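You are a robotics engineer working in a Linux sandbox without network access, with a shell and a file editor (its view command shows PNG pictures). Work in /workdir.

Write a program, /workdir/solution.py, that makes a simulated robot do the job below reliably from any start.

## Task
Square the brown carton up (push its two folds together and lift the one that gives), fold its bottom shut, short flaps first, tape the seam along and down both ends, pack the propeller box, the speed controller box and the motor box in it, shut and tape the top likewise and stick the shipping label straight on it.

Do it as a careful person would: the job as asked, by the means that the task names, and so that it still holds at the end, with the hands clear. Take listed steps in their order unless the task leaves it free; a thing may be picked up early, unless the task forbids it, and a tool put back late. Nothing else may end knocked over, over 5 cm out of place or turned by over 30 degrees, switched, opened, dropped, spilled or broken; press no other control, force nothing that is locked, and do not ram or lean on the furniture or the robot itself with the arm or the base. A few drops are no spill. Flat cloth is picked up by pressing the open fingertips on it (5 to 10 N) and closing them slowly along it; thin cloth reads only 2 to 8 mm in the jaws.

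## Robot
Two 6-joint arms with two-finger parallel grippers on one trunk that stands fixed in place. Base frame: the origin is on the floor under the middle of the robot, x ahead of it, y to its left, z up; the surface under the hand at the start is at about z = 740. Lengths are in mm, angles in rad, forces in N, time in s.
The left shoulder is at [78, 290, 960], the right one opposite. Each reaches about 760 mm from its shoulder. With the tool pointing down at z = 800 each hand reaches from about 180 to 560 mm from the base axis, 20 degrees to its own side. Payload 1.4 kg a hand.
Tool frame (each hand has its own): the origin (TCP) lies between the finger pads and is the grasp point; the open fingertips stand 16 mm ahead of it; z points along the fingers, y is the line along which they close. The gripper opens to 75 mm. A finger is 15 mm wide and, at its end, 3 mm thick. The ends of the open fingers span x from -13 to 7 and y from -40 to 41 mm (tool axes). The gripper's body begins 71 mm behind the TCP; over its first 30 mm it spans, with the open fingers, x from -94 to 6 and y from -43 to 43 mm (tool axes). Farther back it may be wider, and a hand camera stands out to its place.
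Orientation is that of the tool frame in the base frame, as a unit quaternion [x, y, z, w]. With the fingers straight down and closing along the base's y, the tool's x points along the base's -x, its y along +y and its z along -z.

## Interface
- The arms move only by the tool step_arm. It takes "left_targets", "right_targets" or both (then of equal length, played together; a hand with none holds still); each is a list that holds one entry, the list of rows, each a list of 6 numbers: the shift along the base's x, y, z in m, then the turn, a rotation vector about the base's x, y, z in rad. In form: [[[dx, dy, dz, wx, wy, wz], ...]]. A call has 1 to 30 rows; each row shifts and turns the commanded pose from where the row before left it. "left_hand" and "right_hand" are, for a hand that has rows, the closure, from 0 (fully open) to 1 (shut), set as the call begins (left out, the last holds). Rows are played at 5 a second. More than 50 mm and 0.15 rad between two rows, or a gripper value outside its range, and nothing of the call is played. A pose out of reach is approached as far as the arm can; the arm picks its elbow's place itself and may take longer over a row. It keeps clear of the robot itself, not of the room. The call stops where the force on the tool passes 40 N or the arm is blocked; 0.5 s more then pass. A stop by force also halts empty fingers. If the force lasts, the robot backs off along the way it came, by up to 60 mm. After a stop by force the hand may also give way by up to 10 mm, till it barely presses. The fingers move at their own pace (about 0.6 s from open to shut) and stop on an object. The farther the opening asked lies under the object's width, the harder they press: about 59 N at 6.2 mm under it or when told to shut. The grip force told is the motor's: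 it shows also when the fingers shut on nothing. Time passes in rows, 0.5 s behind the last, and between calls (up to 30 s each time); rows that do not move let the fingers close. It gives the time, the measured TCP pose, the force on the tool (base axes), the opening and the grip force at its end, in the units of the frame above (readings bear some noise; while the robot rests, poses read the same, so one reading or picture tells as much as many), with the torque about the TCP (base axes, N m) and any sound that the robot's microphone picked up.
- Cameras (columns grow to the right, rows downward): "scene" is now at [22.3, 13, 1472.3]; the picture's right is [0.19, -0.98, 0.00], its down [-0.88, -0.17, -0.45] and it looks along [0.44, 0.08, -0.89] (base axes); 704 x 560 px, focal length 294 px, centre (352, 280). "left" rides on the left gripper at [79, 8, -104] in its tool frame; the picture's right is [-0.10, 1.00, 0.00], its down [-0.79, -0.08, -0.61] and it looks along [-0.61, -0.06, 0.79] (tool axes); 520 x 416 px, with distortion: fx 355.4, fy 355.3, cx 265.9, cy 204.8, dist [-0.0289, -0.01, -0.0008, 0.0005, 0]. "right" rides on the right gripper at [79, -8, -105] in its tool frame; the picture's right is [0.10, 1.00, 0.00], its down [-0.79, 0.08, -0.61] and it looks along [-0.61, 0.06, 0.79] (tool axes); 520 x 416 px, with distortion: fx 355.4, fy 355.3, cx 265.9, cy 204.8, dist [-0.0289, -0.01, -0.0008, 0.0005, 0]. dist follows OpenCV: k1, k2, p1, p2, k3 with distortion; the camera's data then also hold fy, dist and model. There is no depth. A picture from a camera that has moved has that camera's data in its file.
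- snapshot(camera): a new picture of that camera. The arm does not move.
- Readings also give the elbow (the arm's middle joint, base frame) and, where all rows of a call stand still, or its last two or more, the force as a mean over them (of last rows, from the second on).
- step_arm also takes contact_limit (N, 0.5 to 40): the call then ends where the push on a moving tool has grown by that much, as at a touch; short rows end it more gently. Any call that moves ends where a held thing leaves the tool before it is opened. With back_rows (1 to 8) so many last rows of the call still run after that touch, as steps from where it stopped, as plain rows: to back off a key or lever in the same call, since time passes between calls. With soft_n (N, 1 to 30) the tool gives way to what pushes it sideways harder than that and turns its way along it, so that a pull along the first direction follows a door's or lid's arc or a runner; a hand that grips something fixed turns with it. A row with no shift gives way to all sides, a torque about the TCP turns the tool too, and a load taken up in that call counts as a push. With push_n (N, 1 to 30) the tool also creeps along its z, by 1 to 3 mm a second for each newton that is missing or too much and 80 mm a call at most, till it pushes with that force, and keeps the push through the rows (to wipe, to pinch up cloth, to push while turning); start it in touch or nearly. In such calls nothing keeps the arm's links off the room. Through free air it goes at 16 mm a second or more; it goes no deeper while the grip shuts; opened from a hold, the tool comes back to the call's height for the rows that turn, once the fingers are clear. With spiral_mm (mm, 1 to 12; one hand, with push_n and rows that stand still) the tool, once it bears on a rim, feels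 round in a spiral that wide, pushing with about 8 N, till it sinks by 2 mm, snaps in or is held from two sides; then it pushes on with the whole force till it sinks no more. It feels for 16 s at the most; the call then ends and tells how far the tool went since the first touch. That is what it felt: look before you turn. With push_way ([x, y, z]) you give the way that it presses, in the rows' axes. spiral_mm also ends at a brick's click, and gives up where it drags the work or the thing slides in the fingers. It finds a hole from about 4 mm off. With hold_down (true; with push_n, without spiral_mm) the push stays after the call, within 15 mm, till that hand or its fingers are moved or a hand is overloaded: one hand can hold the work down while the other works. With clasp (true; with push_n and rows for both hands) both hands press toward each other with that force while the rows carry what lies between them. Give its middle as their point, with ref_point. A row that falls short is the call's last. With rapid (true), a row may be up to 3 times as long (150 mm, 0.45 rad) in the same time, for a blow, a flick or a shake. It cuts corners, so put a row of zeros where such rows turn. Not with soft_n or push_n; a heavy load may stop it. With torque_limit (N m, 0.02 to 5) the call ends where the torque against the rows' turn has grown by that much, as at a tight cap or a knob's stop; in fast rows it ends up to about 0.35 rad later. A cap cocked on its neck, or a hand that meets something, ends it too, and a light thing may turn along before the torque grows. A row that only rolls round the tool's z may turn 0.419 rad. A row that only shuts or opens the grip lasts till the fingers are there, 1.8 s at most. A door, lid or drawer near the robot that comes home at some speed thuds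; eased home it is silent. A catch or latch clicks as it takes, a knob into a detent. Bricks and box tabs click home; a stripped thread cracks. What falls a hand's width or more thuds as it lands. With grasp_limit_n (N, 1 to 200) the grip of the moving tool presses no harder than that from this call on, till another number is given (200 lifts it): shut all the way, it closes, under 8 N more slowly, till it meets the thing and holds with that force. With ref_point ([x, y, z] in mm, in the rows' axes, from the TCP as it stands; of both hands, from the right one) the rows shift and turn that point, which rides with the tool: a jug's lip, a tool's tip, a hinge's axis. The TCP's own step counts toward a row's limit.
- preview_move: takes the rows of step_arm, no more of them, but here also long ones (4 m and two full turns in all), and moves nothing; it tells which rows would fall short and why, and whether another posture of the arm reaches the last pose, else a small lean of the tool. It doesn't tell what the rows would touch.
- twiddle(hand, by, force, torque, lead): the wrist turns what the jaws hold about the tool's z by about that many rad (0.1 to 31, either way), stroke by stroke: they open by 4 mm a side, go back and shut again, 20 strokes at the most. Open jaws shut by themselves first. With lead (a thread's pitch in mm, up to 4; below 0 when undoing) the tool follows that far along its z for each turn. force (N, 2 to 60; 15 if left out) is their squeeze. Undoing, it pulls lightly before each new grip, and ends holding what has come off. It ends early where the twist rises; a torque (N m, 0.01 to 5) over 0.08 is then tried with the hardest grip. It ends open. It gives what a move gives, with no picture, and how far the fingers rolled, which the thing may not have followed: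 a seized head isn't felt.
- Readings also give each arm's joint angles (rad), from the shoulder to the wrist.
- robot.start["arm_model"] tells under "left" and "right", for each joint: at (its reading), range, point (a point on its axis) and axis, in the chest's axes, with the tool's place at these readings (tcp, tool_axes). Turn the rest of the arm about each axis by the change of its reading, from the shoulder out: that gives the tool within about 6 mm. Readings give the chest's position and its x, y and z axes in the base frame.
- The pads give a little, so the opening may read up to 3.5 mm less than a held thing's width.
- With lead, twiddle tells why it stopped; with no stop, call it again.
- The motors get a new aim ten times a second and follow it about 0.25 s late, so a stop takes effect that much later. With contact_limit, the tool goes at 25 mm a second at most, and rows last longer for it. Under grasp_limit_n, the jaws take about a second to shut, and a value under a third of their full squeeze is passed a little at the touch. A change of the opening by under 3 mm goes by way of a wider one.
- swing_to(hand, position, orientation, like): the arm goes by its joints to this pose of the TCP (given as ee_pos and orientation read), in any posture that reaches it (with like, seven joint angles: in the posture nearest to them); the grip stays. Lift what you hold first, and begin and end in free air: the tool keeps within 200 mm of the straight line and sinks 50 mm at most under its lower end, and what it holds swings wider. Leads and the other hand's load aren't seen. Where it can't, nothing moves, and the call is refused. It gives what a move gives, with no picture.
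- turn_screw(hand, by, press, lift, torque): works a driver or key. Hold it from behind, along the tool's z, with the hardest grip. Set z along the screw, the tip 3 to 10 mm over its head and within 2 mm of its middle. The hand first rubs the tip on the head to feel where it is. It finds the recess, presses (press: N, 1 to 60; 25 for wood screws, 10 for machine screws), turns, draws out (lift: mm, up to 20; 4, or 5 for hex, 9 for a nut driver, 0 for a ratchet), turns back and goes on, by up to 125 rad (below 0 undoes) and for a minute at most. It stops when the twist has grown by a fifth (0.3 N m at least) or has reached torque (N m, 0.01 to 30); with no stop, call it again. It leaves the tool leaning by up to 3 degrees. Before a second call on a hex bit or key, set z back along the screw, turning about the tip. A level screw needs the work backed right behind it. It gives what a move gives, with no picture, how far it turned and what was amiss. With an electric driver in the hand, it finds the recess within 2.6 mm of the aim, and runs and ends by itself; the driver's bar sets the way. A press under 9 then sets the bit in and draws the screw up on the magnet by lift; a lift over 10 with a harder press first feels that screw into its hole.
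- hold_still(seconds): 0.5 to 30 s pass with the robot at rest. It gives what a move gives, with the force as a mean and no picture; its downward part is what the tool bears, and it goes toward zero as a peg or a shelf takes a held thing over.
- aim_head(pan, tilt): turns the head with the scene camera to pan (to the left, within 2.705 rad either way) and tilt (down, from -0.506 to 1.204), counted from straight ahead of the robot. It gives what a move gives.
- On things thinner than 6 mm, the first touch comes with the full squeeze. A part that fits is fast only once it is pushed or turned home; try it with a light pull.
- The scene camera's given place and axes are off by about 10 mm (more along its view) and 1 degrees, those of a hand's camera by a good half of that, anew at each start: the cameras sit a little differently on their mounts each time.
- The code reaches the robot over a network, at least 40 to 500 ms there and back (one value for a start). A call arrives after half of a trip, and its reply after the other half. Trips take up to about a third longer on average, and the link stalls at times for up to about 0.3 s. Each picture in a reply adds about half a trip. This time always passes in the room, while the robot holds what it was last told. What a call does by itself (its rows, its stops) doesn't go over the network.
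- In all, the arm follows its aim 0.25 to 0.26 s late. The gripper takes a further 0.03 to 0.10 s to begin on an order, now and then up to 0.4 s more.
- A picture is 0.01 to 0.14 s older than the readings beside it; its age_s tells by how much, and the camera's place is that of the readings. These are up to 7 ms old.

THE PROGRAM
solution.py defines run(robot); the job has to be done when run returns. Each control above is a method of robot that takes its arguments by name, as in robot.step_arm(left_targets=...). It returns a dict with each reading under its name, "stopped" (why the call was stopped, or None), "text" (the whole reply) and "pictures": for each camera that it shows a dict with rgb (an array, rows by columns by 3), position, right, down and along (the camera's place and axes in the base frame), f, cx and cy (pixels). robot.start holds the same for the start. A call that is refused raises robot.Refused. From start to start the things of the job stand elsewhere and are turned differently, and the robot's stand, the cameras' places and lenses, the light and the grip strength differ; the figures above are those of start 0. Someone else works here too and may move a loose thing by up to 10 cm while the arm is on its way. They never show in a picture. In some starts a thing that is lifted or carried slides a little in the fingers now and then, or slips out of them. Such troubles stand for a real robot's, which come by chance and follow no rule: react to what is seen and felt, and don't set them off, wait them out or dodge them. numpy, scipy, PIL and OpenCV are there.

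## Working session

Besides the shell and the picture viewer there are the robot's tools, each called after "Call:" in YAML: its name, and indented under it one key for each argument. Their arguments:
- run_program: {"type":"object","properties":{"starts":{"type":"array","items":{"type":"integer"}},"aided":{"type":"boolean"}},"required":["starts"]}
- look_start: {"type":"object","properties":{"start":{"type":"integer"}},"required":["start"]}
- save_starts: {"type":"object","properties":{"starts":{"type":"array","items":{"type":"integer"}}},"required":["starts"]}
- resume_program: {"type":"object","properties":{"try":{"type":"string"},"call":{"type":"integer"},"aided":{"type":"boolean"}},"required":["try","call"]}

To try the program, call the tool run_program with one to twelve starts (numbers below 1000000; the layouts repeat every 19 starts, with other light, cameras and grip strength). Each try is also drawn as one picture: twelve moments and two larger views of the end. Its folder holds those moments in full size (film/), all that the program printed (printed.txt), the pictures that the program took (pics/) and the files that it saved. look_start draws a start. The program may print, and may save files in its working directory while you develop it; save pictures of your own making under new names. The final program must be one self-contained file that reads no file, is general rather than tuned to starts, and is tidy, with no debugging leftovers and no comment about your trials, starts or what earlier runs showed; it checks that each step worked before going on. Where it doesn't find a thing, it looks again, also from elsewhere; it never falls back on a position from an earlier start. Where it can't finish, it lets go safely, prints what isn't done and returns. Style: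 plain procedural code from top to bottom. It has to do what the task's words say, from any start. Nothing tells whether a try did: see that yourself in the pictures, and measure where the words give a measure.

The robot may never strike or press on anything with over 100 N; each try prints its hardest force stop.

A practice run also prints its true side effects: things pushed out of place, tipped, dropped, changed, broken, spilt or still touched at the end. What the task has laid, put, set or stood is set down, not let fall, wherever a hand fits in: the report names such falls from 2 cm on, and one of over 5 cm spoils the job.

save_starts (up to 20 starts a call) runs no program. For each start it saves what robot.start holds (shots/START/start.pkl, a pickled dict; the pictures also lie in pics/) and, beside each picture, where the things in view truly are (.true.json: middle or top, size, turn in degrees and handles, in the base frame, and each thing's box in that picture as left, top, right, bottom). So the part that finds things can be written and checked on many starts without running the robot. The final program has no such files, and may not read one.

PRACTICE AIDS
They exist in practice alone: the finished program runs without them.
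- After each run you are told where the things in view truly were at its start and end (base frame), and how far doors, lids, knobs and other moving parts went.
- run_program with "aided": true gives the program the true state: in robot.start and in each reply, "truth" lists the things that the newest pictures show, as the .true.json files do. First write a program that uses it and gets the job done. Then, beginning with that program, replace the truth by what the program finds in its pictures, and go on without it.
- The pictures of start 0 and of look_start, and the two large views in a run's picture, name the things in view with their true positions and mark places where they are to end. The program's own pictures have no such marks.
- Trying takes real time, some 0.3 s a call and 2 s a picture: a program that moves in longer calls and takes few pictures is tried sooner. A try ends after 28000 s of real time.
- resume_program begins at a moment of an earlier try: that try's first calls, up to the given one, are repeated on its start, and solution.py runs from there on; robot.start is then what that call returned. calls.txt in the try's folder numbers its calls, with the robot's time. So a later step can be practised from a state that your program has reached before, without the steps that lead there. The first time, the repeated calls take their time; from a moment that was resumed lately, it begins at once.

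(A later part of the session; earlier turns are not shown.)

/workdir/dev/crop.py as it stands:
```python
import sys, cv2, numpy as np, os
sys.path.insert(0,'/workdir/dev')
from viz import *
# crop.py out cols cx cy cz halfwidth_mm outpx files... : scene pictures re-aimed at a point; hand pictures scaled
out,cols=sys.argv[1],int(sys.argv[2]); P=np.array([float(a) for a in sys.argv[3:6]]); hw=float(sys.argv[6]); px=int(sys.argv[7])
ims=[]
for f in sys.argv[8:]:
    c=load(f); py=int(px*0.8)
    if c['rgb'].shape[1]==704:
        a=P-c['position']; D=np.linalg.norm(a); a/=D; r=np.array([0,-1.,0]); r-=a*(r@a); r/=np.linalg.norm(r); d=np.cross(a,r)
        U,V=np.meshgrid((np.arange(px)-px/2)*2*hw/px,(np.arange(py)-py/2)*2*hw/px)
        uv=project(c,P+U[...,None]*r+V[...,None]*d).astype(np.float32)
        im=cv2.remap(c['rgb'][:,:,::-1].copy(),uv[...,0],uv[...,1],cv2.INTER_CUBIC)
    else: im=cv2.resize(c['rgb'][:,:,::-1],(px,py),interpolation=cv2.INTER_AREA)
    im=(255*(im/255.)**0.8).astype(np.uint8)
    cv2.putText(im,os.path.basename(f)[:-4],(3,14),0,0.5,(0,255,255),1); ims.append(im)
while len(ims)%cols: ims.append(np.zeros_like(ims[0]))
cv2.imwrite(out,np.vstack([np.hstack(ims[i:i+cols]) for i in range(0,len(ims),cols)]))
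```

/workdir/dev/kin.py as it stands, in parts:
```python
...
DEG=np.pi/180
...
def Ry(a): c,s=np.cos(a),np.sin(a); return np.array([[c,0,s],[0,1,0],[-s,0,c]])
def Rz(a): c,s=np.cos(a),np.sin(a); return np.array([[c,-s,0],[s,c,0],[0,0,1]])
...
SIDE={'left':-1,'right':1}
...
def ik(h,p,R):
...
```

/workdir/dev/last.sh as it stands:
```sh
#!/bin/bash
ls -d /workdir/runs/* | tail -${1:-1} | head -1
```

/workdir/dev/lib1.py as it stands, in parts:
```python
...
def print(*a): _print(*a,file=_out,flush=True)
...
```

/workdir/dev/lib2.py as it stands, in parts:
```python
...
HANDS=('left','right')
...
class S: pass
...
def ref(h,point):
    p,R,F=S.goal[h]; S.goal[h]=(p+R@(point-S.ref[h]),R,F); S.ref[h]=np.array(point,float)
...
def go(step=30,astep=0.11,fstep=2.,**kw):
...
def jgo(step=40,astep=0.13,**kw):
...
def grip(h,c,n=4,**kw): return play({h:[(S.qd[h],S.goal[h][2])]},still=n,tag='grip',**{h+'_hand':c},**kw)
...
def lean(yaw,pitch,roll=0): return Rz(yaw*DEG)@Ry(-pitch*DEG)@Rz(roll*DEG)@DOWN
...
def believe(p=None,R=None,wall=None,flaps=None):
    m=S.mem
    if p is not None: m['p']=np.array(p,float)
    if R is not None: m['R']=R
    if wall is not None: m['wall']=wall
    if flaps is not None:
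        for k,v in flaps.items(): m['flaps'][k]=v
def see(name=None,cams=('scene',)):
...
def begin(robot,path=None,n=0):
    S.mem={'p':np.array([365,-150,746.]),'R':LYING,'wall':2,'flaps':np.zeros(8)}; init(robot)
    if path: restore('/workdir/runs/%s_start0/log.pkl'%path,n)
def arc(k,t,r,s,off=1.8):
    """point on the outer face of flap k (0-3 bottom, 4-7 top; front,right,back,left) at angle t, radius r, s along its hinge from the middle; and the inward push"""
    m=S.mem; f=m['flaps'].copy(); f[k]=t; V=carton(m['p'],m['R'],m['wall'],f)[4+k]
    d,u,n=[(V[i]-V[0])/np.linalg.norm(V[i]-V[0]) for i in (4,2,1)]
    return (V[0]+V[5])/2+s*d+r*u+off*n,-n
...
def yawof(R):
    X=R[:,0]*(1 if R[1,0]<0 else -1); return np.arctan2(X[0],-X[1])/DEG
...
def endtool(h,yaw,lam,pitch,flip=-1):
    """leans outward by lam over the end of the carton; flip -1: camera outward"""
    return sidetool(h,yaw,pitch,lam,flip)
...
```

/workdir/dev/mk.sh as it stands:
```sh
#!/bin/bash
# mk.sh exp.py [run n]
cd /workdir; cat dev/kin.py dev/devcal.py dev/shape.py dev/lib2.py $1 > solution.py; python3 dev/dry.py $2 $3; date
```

View /tmp/m.png

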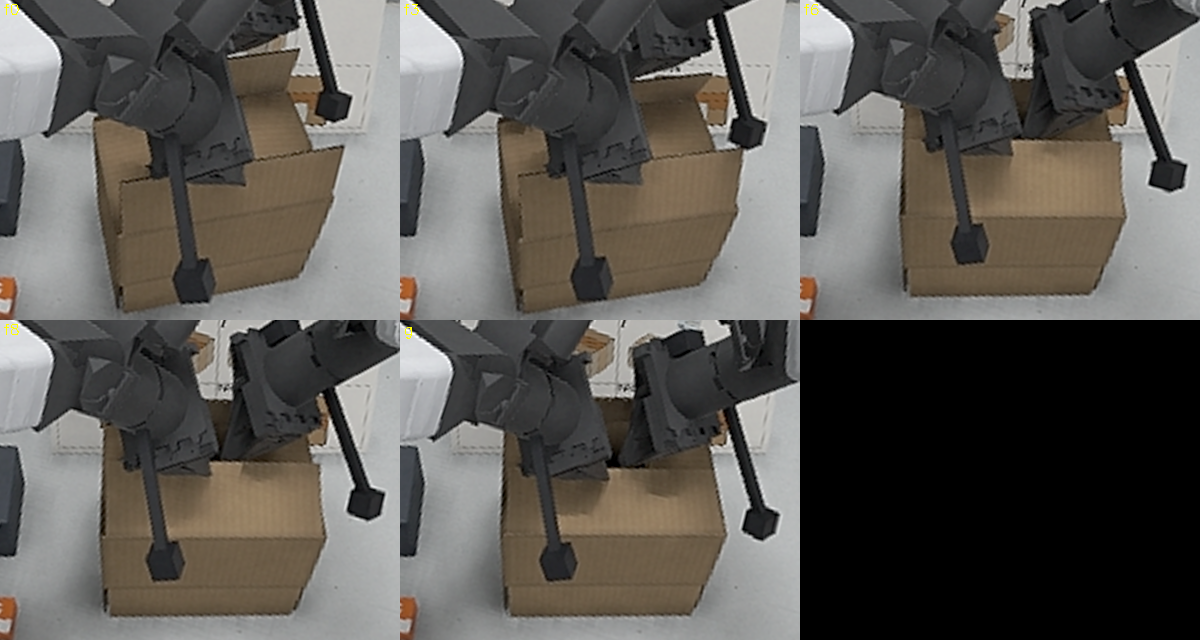

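```bash
cd /workdir
cat > /tmp/r3.py <<'E'
exec(open('/workdir/dev/kin.py').read())
UP=np.array([0,0,1.])
def sidetool(h,yaw,th,lam,flip):
    n=np.array([0,SIDE[h]*1.,0]); d=Ry(-th*DEG)@-UP; z=d*np.cos(lam*DEG)+n*np.sin(lam*DEG); x=(n*np.cos(lam*DEG)-d*np.sin(lam*DEG))*flip
    return Rz(yaw*DEG)@np.c_[x,np.cross(z,x),z]
def m(h,c,yaw,th,lam,flip):
    s=1 if th>=0 else -1; p=np.array(c)+Rz(yaw*DEG)@[s*72-48*np.sin(th*DEG),-SIDE[h]*84,48*np.cos(th*DEG)]
    return ik(h,p,sidetool(h,yaw,th,lam,flip))[1]
for c,yaw in (((420,-120,907),10),((380,-160,907),5),((420,-120,838),10),((420,-200,907),0)):
    print(c,yaw,'th -80..80')
    for lam in (20,35,50,65,80):
        print(lam,''.join(' |%s%+d '%(h[0],f)+''.join((lambda m:'#' if m>.15 else '+' if m>0.02 else '.')(m(h,c,yaw,th,lam,f))+(' ' if th==-1 else '') for th in [*range(-80,0,10),-1,*range(0,81,10)]) for h in SIDE for f in (-1,1)))
E
python3 /tmp/r3.py
```

```text
(420, -120, 907) 10 th -80..80
20  |l-1 ......+## .######## |l+1 ......... .......+# |r-1 .......+# .#######+ |r+1 .......+# .########
35  |l-1 ....##### ######### |l+1 ......... ......+## |r-1 .......+# .#######+ |r+1 .......+# .########
50  |l-1 .######## ######### |l+1 ......... .....++## |r-1 ........+ .######## |r+1 .......+# .########
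65  |l-1 ######### ########+ |l+1 +........ ......+## |r-1 ......... ........+ |r+1 ........+ ..+####++
80  |l-1 ######### ########+ |l+1 ++....... ......+## |r-1 ......... ......... |r+1 ......... .........
(380, -160, 907) 5 th -80..80
20  |l-1 ......+## .+####### |l+1 ......... .......+# |r-1 .......+# #######+. |r+1 .......## ########+
35  |l-1 ....##### ######### |l+1 ......... ......+## |r-1 .......+# +#######. |r+1 .......+# #########
50  |l-1 +######## ######### |l+1 ......... ......+## |r-1 ........+ +##+++### |r+1 .......+# +########
65  |l-1 ######### ######### |l+1 +........ ......+## |r-1 ......... ......... |r+1 ........+ .+#####++
80  |l-1 ######### ########+ |l+1 ++....... ......+## |r-1 ......... ......... |r+1 ......... .........
(420, -120, 838) 10 th -80..80
20  |l-1 .....+### +######## |l+1 ......... .......++ |r-1 ......+## ########. |r+1 ......### ########.
35  |l-1 ...###### ######### |l+1 ......... ......+#. |r-1 ......+## ########. |r+1 ......### ########+
50  |l-1 +######## ########. |l+1 ......... .....++#. |r-1 ......+## +#######. |r+1 ......+## +########
65  |l-1 ######### #######+. |l+1 +........ ......++. |r-1 ......... ........+ |r+1 ......++# .+#####++
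80  |l-1 +######## ######+.. |l+1 ......... ......+++ |r-1 ......... ......... |r+1 ......... .........
(420, -200, 907) 0 th -80..80
20  |l-1 ........+ ...###### |l+1 ......... ......+## |r-1 .......+# +#######+ |r+1 .......+# +########
35  |l-1 .......## ..####### |l+1 ......... .....++## |r-1 .......+# +#######+ |r+1 .......+# +########
50  |l-1 ....+#### +######## |l+1 ......... .....+### |r-1 ........+ .#+++++## |r+1 .......+# .########
65  |l-1 +######## ######### |l+1 ......... .....++## |r-1 ......... ......... |r+1 ......... ..+####++
80  |l-1 ######### ######### |l+1 #+....... ......+## |r-1 ......... ......... |r+1 ......... .........
```

```bash
cd /workdir; cat >> dev/lib2.py <<'E'
def pinchfold(k,top,back,name='p'):
    m=S.mem; ref('left',ZERO); t0=m['flaps'][k]; near=arc(k,0,0,0)[0][0]<m['p'][0]; yaw=yawof(m['R']); c=arc(k,0,0,10)[0][1]>arc(k,0,0,0)[0][1]
    def at(t,f=0,out=0,tq=0):
        R=sidetool('left',yaw,-t if near else t,62,-1); return arc(k,t,50,82 if c else -82,0)[0]-out*R[:,2],R,-f*UP
    jgo(left=at(t0,0,75),left_hand=.55); go(left=at(t0),step=10,still=2); see(name+'0'); grip('left',1); go(left=at(t0,9))
    for a,b in ((t0,20),(20,40),(40,top)):
        believe(flaps={k:b}); go(left=[at(t,9) for t in np.linspace(a,b,4)[1:]],astep=.04,still=2); see(name+'%d'%b)
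    believe(flaps={k:back}); go(left=[at(t,f) for t,f in zip(np.linspace(top,back,4)[1:],(6,3,1))],astep=.06); grip('left',.7); go(left=at(back,0,70),step=10); see(name+'e')
E
cat > dev/e18.py <<'E'
def run(robot):
    begin(robot,'031',16); m=S.mem
    go(**{h:(S.goal[h][0]+[0,-25*SIDE[h],75],) for h in HANDS},step=15)
    jgo(right=([400,-400,980],lean(0,30)),left=([400,70,1010],endtool('left',10,50,10)))
    pinchfold(0,72,42,'n'); pinchfold(2,72,42,'f')
E
dev/mk.sh dev/e18.py 031 16
```

```text
call 5 {('l', 'front bottom flap'): (-2, 'fin+1')}
call 6 {('l', 'front bottom flap'): (-1, 'fin+1')}
call 7 {('l', 'front bottom flap'): (-2, 'fin-1')}
call 8 {('l', 'front bottom flap'): (-1, 'fin-1')}
call 9 {('l', 'front bottom flap'): (-2, 'fin-1'), ('l', 'back bottom flap'): (1, 'root-1')}
call 10 {('l', 'front bottom flap'): (-2, 'fin+1')}
call 15 {('l', 'back bottom flap'): (-2, 'fin+1')}
call 16 {('l', 'back bottom flap'): (-1, 'fin+1')}
call 19 {('l', 'front wall'): (0, 'rail'), ('l', 'left wall'): (2, 'rail'), ('l', 'front bottom flap'): (-2, 'fin+1'), ('l', 'back bottom flap'): (-1, 'fin+1'), ('l', 'left bottom flap'): (2, 'rail')}
call 20 {('l', 'back bottom flap'): (-2, 'fin+1')}
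call 21 {('l', 'front bottom flap'): (1, 'fin-1')}
time 63
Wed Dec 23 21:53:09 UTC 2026
```

```bash
cd /workdir; sed -i "s/else t,62,-1/else t,74,-1/; s/82 if c else -82/85 if c else -85/" dev/lib2.py; dev/mk.sh dev/e18.py 031 16 | grep -v "bottom flap'): (-\?[0-9], 'fin.1')}$"
```

```text
time 63
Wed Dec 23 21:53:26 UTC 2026
```

Call:
resume_program:
  try: "031_start0"
  call: 91
  aided: true

```text
start 0: the program ran to its end; ended at 254 s after 32 calls; force stops 0; side effects: none; picture: runs/033_start0/film.png
truly, at the start (base frame, mm): brown carton middle [365.0, -80.0, 742.0], turned -90.0 degrees; propeller box middle [365.0, 155.0, 754.0], turned -93.0 degrees; brown carton inside top [323.0, -80.0, 813.0], turned -90.0 degrees; speed controller box middle [222.0, 278.0, 753.0], turned 2.0 degrees; motor box middle [237.0, 108.0, 761.0], turned -65.0 degrees; shipping label middle [468.0, 150.0, 815.0], turned -90.0 degrees; brown carton left bottom flap middle [285.0, -45.0, 748.0], turned to 0.0 degrees (shut 90.0, open 0.0); brown carton left wall middle [365.0, -45.0, 748.0], turned to 2.0 degrees (shut 90.0, open 0.0); brown carton front bottom flap middle [281.0, -80.0, 742.0], turned to 0.0 degrees (shut 90.0, open 0.0); brown carton left top flap middle [445.0, -45.0, 748.0], turned to 0.0 degrees (shut 90.0, open 0.0); brown carton front top flap middle [449.0, -80.0, 742.0], turned to 0.0 degrees (shut 90.0, open 0.0); brown carton back bottom flap middle [281.0, -220.0, 751.0], turned to 0.0 degrees (shut 90.0, open 0.0); brown carton back wall middle [365.0, -220.0, 751.0], turned to 178.0 degrees (shut 90.0, open 0.0); brown carton back top flap middle [449.0, -220.0, 751.0], turned to 0.0 degrees (shut 90.0, open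 0.0); label feeder middle [501.0, 150.0, 777.0], turned -90.0 degrees; carton leaflet middle [699.0, -150.0, 873.0], turned -90.0 degrees
truly, at the end (base frame, mm): brown carton middle [399.0, -121.0, 859.0], turned -74.0 degrees; propeller box middle [365.0, 155.0, 754.0], turned -93.0 degrees; brown carton inside top [468.0, -102.0, 901.0], turned -74.0 degrees; speed controller box middle [222.0, 278.0, 753.0], turned 2.0 degrees; motor box middle [237.0, 108.0, 761.0], turned -65.0 degrees; shipping label middle [467.0, 151.0, 815.0], turned -91.0 degrees; brown carton left bottom flap middle [448.0, -33.0, 906.0], turned to 85.2 degrees (shut 90.0, open 0.0); brown carton left wall middle [439.0, 1.0, 859.0], turned to 89.8 degrees (shut 90.0, open 0.0); brown carton back bottom flap middle [516.0, -88.0, 935.0], turned to 37.9 degrees (shut 90.0, open 0.0); brown carton front bottom flap middle [419.0, -116.0, 936.0], turned to 35.4 degrees (shut 90.0, open 0.0); brown carton back wall middle [537.0, -82.0, 859.0], turned to 90.2 degrees (shut 90.0, open 0.0); brown carton left top flap middle [439.0, 1.0, 779.0], turned to 0.0 degrees (shut 90.0, open 0.0); label feeder middle [500.0, 151.0, 777.0], turned -91.0 degrees; brown carton right bottom flap middle [487.0, -170.0, 906.0], turned to 85.6 degrees (shut 90.0, open 0.0); brown carton front top flap middle [400.0, -121.0, 775.0], turned to 1.4 degrees (shut 90.0, open 0.0); brown carton right wall middle [497.0, -205.0, 859.0], turned to 89.8 degrees (shut 90.0, open 0.0)
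truly, parts that move: brown carton left bottom flap turns from 90 (shut) to 0 (open) degrees: 0 at the start, 0 to 88.5 on the way, 85.2 at the end; brown carton left wall turns from 90 (shut) to 0 (open) degrees: 2 at the start, 2 to 91.6 on the way, 89.8 at the end; brown carton front bottom flap turns from 90 (shut) to 0 (open) degrees: 0 at the start, -1.4 to 73 on the way, 35.4 at the end; brown carton left top flap turns from 90 (shut) to 0 (open) degrees: 0 at the start, 0 to 0 on the way, 0 at the end; brown carton front top flap turns from 90 (shut) to 0 (open) degrees: 0 at the start, -0.1 to 2.4 on the way, 1.4 at the end; brown carton back bottom flap turns from 90 (shut) to 0 (open) degrees: 0 at the start, -1.4 to 72.5 on the way, 37.9 at the end; brown carton back wall turns from 90 (shut) to 0 (open) degrees: 178 at the start, 88.4 to 178 on the way, 90.2 at the end; brown carton back top flap turns from 90 (shut) to 0 (open) degrees: 0 at the start, 0 to 2.1 on the way, 1.5 at the end
```

```bash
cd /workdir; d=$(dev/last.sh); cut -c1-130 $d/out.txt | tail -n +5; python3 dev/crop.py /tmp/m.png 4 440 -90 900 200 330 $d/n0.png $d/n40.png $d/n72.png $d/ne.png $d/f0.png $d/f40.png $d/f72.png $d/fe.png
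```

```text
  3   190  l [339.  22. 978.] e [-0.3  1.1 -2. ] [0.7 0.6 0. ] push [ 0.4 -0.7  0.7] w34 
  4   193  l [356. -48. 957.] e [ 1.8  1.1 -0.3] [0.4 0.2 0.5] push [-0.  -0.6  0.3] w34 
    C: [ 443.5 -118.7  859.1] yaw 12.9 up [ -0.1 -89.9   0. ] wall 87.2 flaps -1 81 -1 81 2 -0? 2 0 res 0.7
  6   196 grip l [356. -48. 957.] e [-0.1 -0.6 -0.8] [0.3 0.8 0.3] push [-0.2  0.9  1. ] w2 
  7   198  l [353. -49. 957.] e [ 0.   1.  -4.7] [0.6 1.  0.1] push [ 0.1 -0.7 -8.7] w2 
  8   202  l [371. -45. 954.] e [ 0.9  0.7 -2.8] [ 0.9 -1.  -0.5] push [-0.2  0.2 -7.6] w3 
    C: [ 447.7 -116.1  859.1] yaw 12.7 up [  0.  -89.9  -0.1] wall 89.4 flaps 19 81 -1 82 1 -0? 2? 0 res 0.6
 10   206  l [390. -41. 945.] e [ 6.8 -2.6 -0.6] [ 0.1 -1.8  0.7] push [-1.2  1.7 -7.9] w3 
    C: [ 462.7 -115.8  859. ] yaw 14.7 up [ -0. -90.   0.] wall 89.7 flaps 38 85 -1 86 1 -0? 2? 0 res 0.6
 12   211  l [418. -39. 922.] e [-0.3 -1.2 -0.6] [ 0.   0.5 -0.5] push [ 0.3  0.2 -8.9] w2 
    C: [ 464.1 -115.8  859. ] yaw 13.0 up [  0.1 -89.8   0.1] wall 91.6 flaps 73 89 -1 88 1 -0? 2? 0 res 0.4
 14   215  l [408. -43. 944.] e [-1.  -0.7 -0.9] [-0.1  1.  -0.4] push [ 0.5 -0.3 -1.2] w2 
 15   217 grip l [408. -43. 944.] e [-0.4 -0.3 -0.2] [-0.2  1.  -0.5] push [ 0.5 -0.8 -1.5] w22 
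 16   220  l [406.  25. 958.] e [-0.1 -1.2 -3.1] [ 0.2  0.1 -0.1] push [-0.1  0.8  0.7] w22 
    C: [ 460.5 -111.6  859. ] yaw 9.4 up [  0.1 -89.9   0. ] wall 91.1 flaps 37 87 -1 84 0 -0? 2? 0 res 0.5
 18   223  l [507.  57. 978.] e [ 0.4 -1.2  2.5] [ 0.1 -0.3 -0.2] push [0.2 0.3 0.3] w33 
 19   226  l [518. -14. 957.] e [0.7 0.1 4.4] [ 0.1 -0.   0. ] push [ 0.5 -0.5  0.1] w33 
    C: [ 460.5 -111.6  859. ] yaw 9.4 up [  0.1 -89.9   0. ] wall 91.1 flaps 37 87 -1 84 0 -0? 2? 0 res 0.5
 21   229 grip l [518. -14. 957.] e [ 1.2 -0.1  5. ] [-0.  -0.   0.2] push [ 0.4 -0.4 -0.1] w3 
 22   231  l [518. -14. 957.] e [ 0.5 -0.4  1.9] [ 0.1  0.6 -0.1] push [ 0.6 -0.5 -8.8] w3 
 23   235  l [500. -17. 954.] e [-2.6 -0.6  1.9] [-0.1  1.5 -0.2] push [ 1.3 -0.9 -9.2] w3 
    C: [ 461.3 -112.2  859. ] yaw 9.8 up [  0.1 -89.9  -0.1] wall 91.1 flaps 37 87 18 84 0 -0? 2? 0 res 0.5
 25   239  l [486. -20. 945.] e [-1.9  0.6  1. ] [-0.   0.5  0. ] push [ 1.  -0.8 -9.3] w3 
    C: [ 463.1 -110.5  859. ] yaw 9.8 up [  0.  -89.9  -0.1] wall 90.0 flaps 35 86 39 86 0 -0? 2? 0 res 0.5
 27   244  l [473. -23. 922.] e [0.4 0.9 3.6] [-0.  -1.3 -0.2] push [ 1.8 -2.  -9.9] w3 stopped in row 17 (left hand): the arm was
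    C: [ 467.4 -110.1  859. ] yaw 9.4 up [  0.1 -89.9  -0.1] wall 89.9 flaps 35 88 72 88 -0 -0? 2? 0 res 0.5
 29   248  l [491. -20. 944.] e [3.6 0.2 2.9] [-0.2 -1.3  0. ] push [-0.5 -0.1 -1.4] w3 
 30   250 grip l [491. -20. 944.] e [-1.1  0.8 -5.6] [0.5 1.9 0.1] push [ 0.7 -0.7 -0.3] w23 
 31   253  l [468.  44. 958.] e [-2.8 -1.4 -9.2] [ 0.9  1.4 -0.6] push [-0.5  1.2  1.7] w23 
    C: [ 468.  -101.7  859. ] yaw 15.9 up [  0.1 -89.9   0.1] wall 89.8 flaps 35 86 38 85 1 -0? 2? 0 res 0.6
```

View /tmp/m.png

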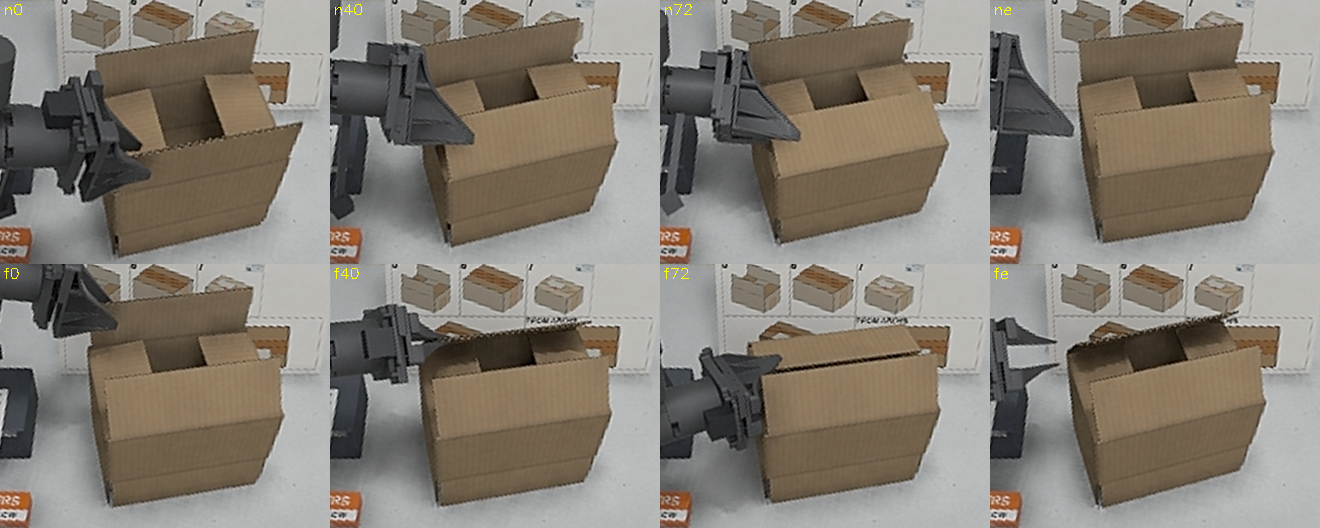

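```bash
cd /workdir && ls dev runs && wc -l dev/*.py
```

```text
dev:
cal1.py
cal2.py
cal3.py
crop.py
devcal.py
dry.py
e1.py
e10.py
e11.py
e12.py
e13.py
e14.py
e15.py
e16.py
e17.py
e18.py
e2.py
e3.py
e4.py
e5.py
e6.py
e7.py
e8.py
e9.py
edge.py
kin.py
last.sh
lib0.py
lib1.py
lib2.py
maps.py
mk.sh
mont.py
shape.py
viz.py
zoom.py

runs:
002_start0
003_start0
004_start0
005_start0
006_start0
006_start1
006_start5
007_start0
007_start1
008_start0
009_start0
010_start0
011_start0
012_start0
013_start0
014_start0
015_start0
016_start0
017_start0
018_start0
019_start0
020_start0
021_start0
022_start0
023_start0
024_start0
025_start0
026_start0
027_start0
028_start0
029_start0
030_start0
031_start0
032_start0
033_start0
   23 dev/cal1.py
   48 dev/cal2.py
    7 dev/cal3.py
   18 dev/crop.py
    1 dev/devcal.py
   57 dev/dry.py
   34 dev/e1.py
   14 dev/e10.py
   32 dev/e11.py
    9 dev/e12.py
   15 dev/e13.py
   14 dev/e14.py
    5 dev/e15.py
   11 dev/e16.py
   14 dev/e17.py
    5 dev/e18.py
   24 dev/e2.py
   20 dev/e3.py
   21 dev/e4.py
   37 dev/e5.py
   21 dev/e6.py
    7 dev/e7.py
   16 dev/e8.py
   12 dev/e9.py
   57 dev/edge.py
   37 dev/kin.py
   28 dev/lib0.py
   90 dev/lib1.py
  270 dev/lib2.py
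   24 dev/maps.py
   15 dev/mont.py
   56 dev/shape.py
   32 dev/viz.py
    8 dev/zoom.py
 1082 total
```

```bash
cd /workdir && cat dev/kin.py dev/shape.py
```

```text
import numpy as np
from scipy.spatial.transform import Rotation as Rot
DEG=np.pi/180
def Rx(a): c,s=np.cos(a),np.sin(a); return np.array([[1,0,0],[0,c,-s],[0,s,c]])
def Ry(a): c,s=np.cos(a),np.sin(a); return np.array([[c,0,s],[0,1,0],[-s,0,c]])
def Rz(a): c,s=np.cos(a),np.sin(a); return np.array([[c,-s,0],[s,c,0],[0,0,1]])
DOWN=np.diag([-1.,1.,-1.])
SIDE={'left':-1,'right':1}
UPPER,FORE,BEND,WRIST=264.0,252.2,0.2402,74.0
TOOL=np.array([44.0,0,166.3])
LO=np.array([-2.58309,-1.53589,0.03491,-1.53589,0.03491,-2.05949])
HI=np.array([3.01942,2.05949,3.05433,1.53589,3.10669,2.05949])
def chain(h,q):
    s=SIDE[h]; Y=Rz(s*q[0]); b=np.array([60.,-300.*s,960.])
    d=lambda a: Y@np.array([np.sin(a),0,np.cos(a)])
    p2=b+20*Y[:,0]; p3=p2+UPPER*d(q[1]); p4=p3+FORE*d(q[1]+q[2]-BEND)
    R4=Y@Ry(q[1]+q[2]+q[3]); p5=p4+WRIST*R4[:,2]
    R=R4@Rx(s*(q[4]-np.pi/2))@Rz(s*q[5])
    pts=np.array([b,p2,p3,p4,p5,p5]); ax=np.array([[0,0,s],Y[:,1],Y[:,1],Y[:,1],s*R4[:,0],s*R[:,2]])
    return p5+R@TOOL,R,pts,ax
def fk(h,q): return chain(h,q)[:2]
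def jac(h,q):
    p,R,pts,ax=chain(h,q)
    return np.vstack([np.cross(ax,p-pts).T/1000,ax.T])
def ik(h,p,R):
    s=SIDE[h]; w=np.asarray(p,float)-R@TOOL-np.array([60.,-300.*s,960.])
    psi=np.arctan2(w[1],w[0]); M=Rz(-psi)@R
    a=np.arcsin(np.clip(-M[1,2],-1,1)); th=np.arctan2(M[0,2],M[2,2]); b=np.arctan2(M[1,0],M[1,1])
    th=(th+0.6)%(2*np.pi)-0.6
    r=np.hypot(w[0],w[1])-20-WRIST*np.sin(th); z=w[2]-WRIST*np.cos(th)
    D=np.hypot(r,z); c=(D*D-UPPER**2-FORE**2)/(2*UPPER*FORE)
    e=np.arccos(np.clip(c,-1,1))
    q2=np.arctan2(r,z)-np.arctan2(FORE*np.sin(e),UPPER+FORE*np.cos(e))
    q=np.array([s*psi,q2,e+BEND,th-q2-e-BEND,s*a+np.pi/2,s*b])
    margin=min(np.min(q-LO),np.min(HI-q),(UPPER+FORE-D)/100)
    return q,margin
def q6(q7): return np.array([q7[i] for i in (0,1,3,4,5,6)],float)
def box8(x,y,z): return np.array([[a,b,c] for a in x for b in y for c in z],float)
def tube(a,b,r,n=8):
    a,b=np.array(a,float),np.array(b,float); d=(b-a)/np.linalg.norm(b-a); u=np.cross(d,[.1,.2,1] if abs(d[2])<.9 else [1,0,0]); u/=np.linalg.norm(u)
    t=np.arange(n)*2*np.pi/n; c=r*(np.cos(t)[:,None]*u+np.sin(t)[:,None]*np.cross(d,u)); return np.vstack([a+c,b+c])
def hand_parts(h,w):
    """convex parts of the hand in the tool frame"""
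    P={}; cy=-8*SIDE[h]
    for s in (1,-1):
        o=w/2
        P['tip%+d'%s]=np.vstack([box8((-8,7),(s*o,s*(o+3)),(16,)),box8((-20,7),(s*o,s*(o+10)),(-15,))])
        P['fin%+d'%s]=np.vstack([box8((-20,7),(s*o,s*(o+10)),(-15,)),box8((-55,7),(s*o,s*(o+25)),(-50,))])
        P['root%+d'%s]=np.vstack([box8((-55,7),(s*o,s*(o+25)),(-50,)),box8((-94,7),(s*o,s*(o+25)),(-66,))])
    P['rail']=box8((-94,6),(-43,43),(-66,-95))
    P['motor']=tube((-44,0,-95),(-44,0,-195),30)
    P['cam']=np.array([79,cy,-104])+box8((-11,11),(-11,11),(-24,0))@Ry(-37.5*DEG).T
    P['stalk']=tube((-15,cy,-126),(75,cy,-126),6,4)
    return P
def arm_parts(h,q,w):
    p,R,pts,ax=chain(h,q); P={k:p+v@R.T for k,v in hand_parts(h,w).items()}; a=-ax[4]*SIDE[h]
    P['wrist']=tube(pts[4]+30*a,pts[4]+85*a,33); P['j4']=tube(pts[3]-35*ax[3],pts[3]+35*ax[3],33)
    P['fore']=tube(pts[2],pts[3],32); P['upper']=tube(pts[1],pts[2],42)
    return P
def cloud(V,gap=9):
    n=len(V); out=[V]
    if n==16 and np.allclose(V[8:]-V[:8],V[8]-V[0]): E=[(i,i+8) for i in range(8)]+[(i,j) for k in (0,8) for i in range(k,k+8) for j in range(k,i) if (i-j)in(1,4,7)]
    else: E=[(i,j) for i in range(n) for j in range(i)]
    for i,j in E:
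        m=int(np.linalg.norm(V[i]-V[j])/gap)
        if m: out.append(V[i]+(V[j]-V[i])*((np.arange(m)+1)/(m+1))[:,None])
    return np.unique(np.vstack(out).round(0),axis=0)
_hc={}
def arm_clouds(h,q,w):
    key=(h,int(w))
    if key not in _hc: _hc[key]={k:cloud(v) for k,v in hand_parts(*key).items()}
    p,R=fk(h,q); C={k:p+v@R.T for k,v in _hc[key].items()}
    for k,v in arm_parts(h,q,w).items():
        if k not in C: C[k]=cloud(v,18)
    return C
def sdf(P,slab):
    o=slab[0]; A=np.array([slab[4]-o,slab[2]-o,slab[1]-o]); L=np.linalg.norm(A,axis=1); d=np.abs((P-o)@(A/L[:,None]).T-L/2)-L/2
    return np.linalg.norm(np.maximum(d,0),axis=1)+np.minimum(d.max(1),0)
CUBE=np.array([[x,y,z] for x in (0,1) for y in (0,1) for z in (0,1)],float)
def slab(o,a,b,c): return np.array(o,float)+CUBE@np.array([a,b,c],float)
def block(c,size,yaw): return np.array(c,float)+((CUBE-.5)*size)@Rz(yaw*DEG).T
WALLS=('front','right','back','left'); CARD=3.6; FLAP=71.6
PARTS=[w+' wall' for w in WALLS]+[w+' '+e+' flap' for e in ('bottom','top') for w in WALLS]
def carton(p,R,wall=90,flaps=np.zeros(8)):
    """slabs; p is the middle of the tube, R's columns: left->right, bottom->top, front->back"""
    e=140*np.array([np.cos(wall*DEG),0,np.sin(wall*DEG)]); A=np.array([-105.,0,0])-e/2; B=A+[210,0,0]; Y=np.array([0,1.,0]); out=[]; fl=[]
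    for k,(a,b) in enumerate(((A,B),(B,B+e),(B+e,A+e),(A+e,A))):
        d=(b-a)/np.linalg.norm(b-a); n=np.cross(Y,d); H=44 if k%2 else 48
        out.append(slab(a-H*Y,b-a,2*H*Y,CARD*n))
        for j,s in enumerate((-1,1)):
            t=flaps[4*j+k]*DEG; u=s*Y*np.cos(t)-n*np.sin(t); w=n*np.cos(t)+s*Y*np.sin(t)
            fl.append(slab(a+3*d+s*H*Y+CARD/2*(n-w),b-a-6*d,u*FLAP,CARD*w))
    return np.array(out+fl[0::2]+fl[1::2])@R.T+p
```

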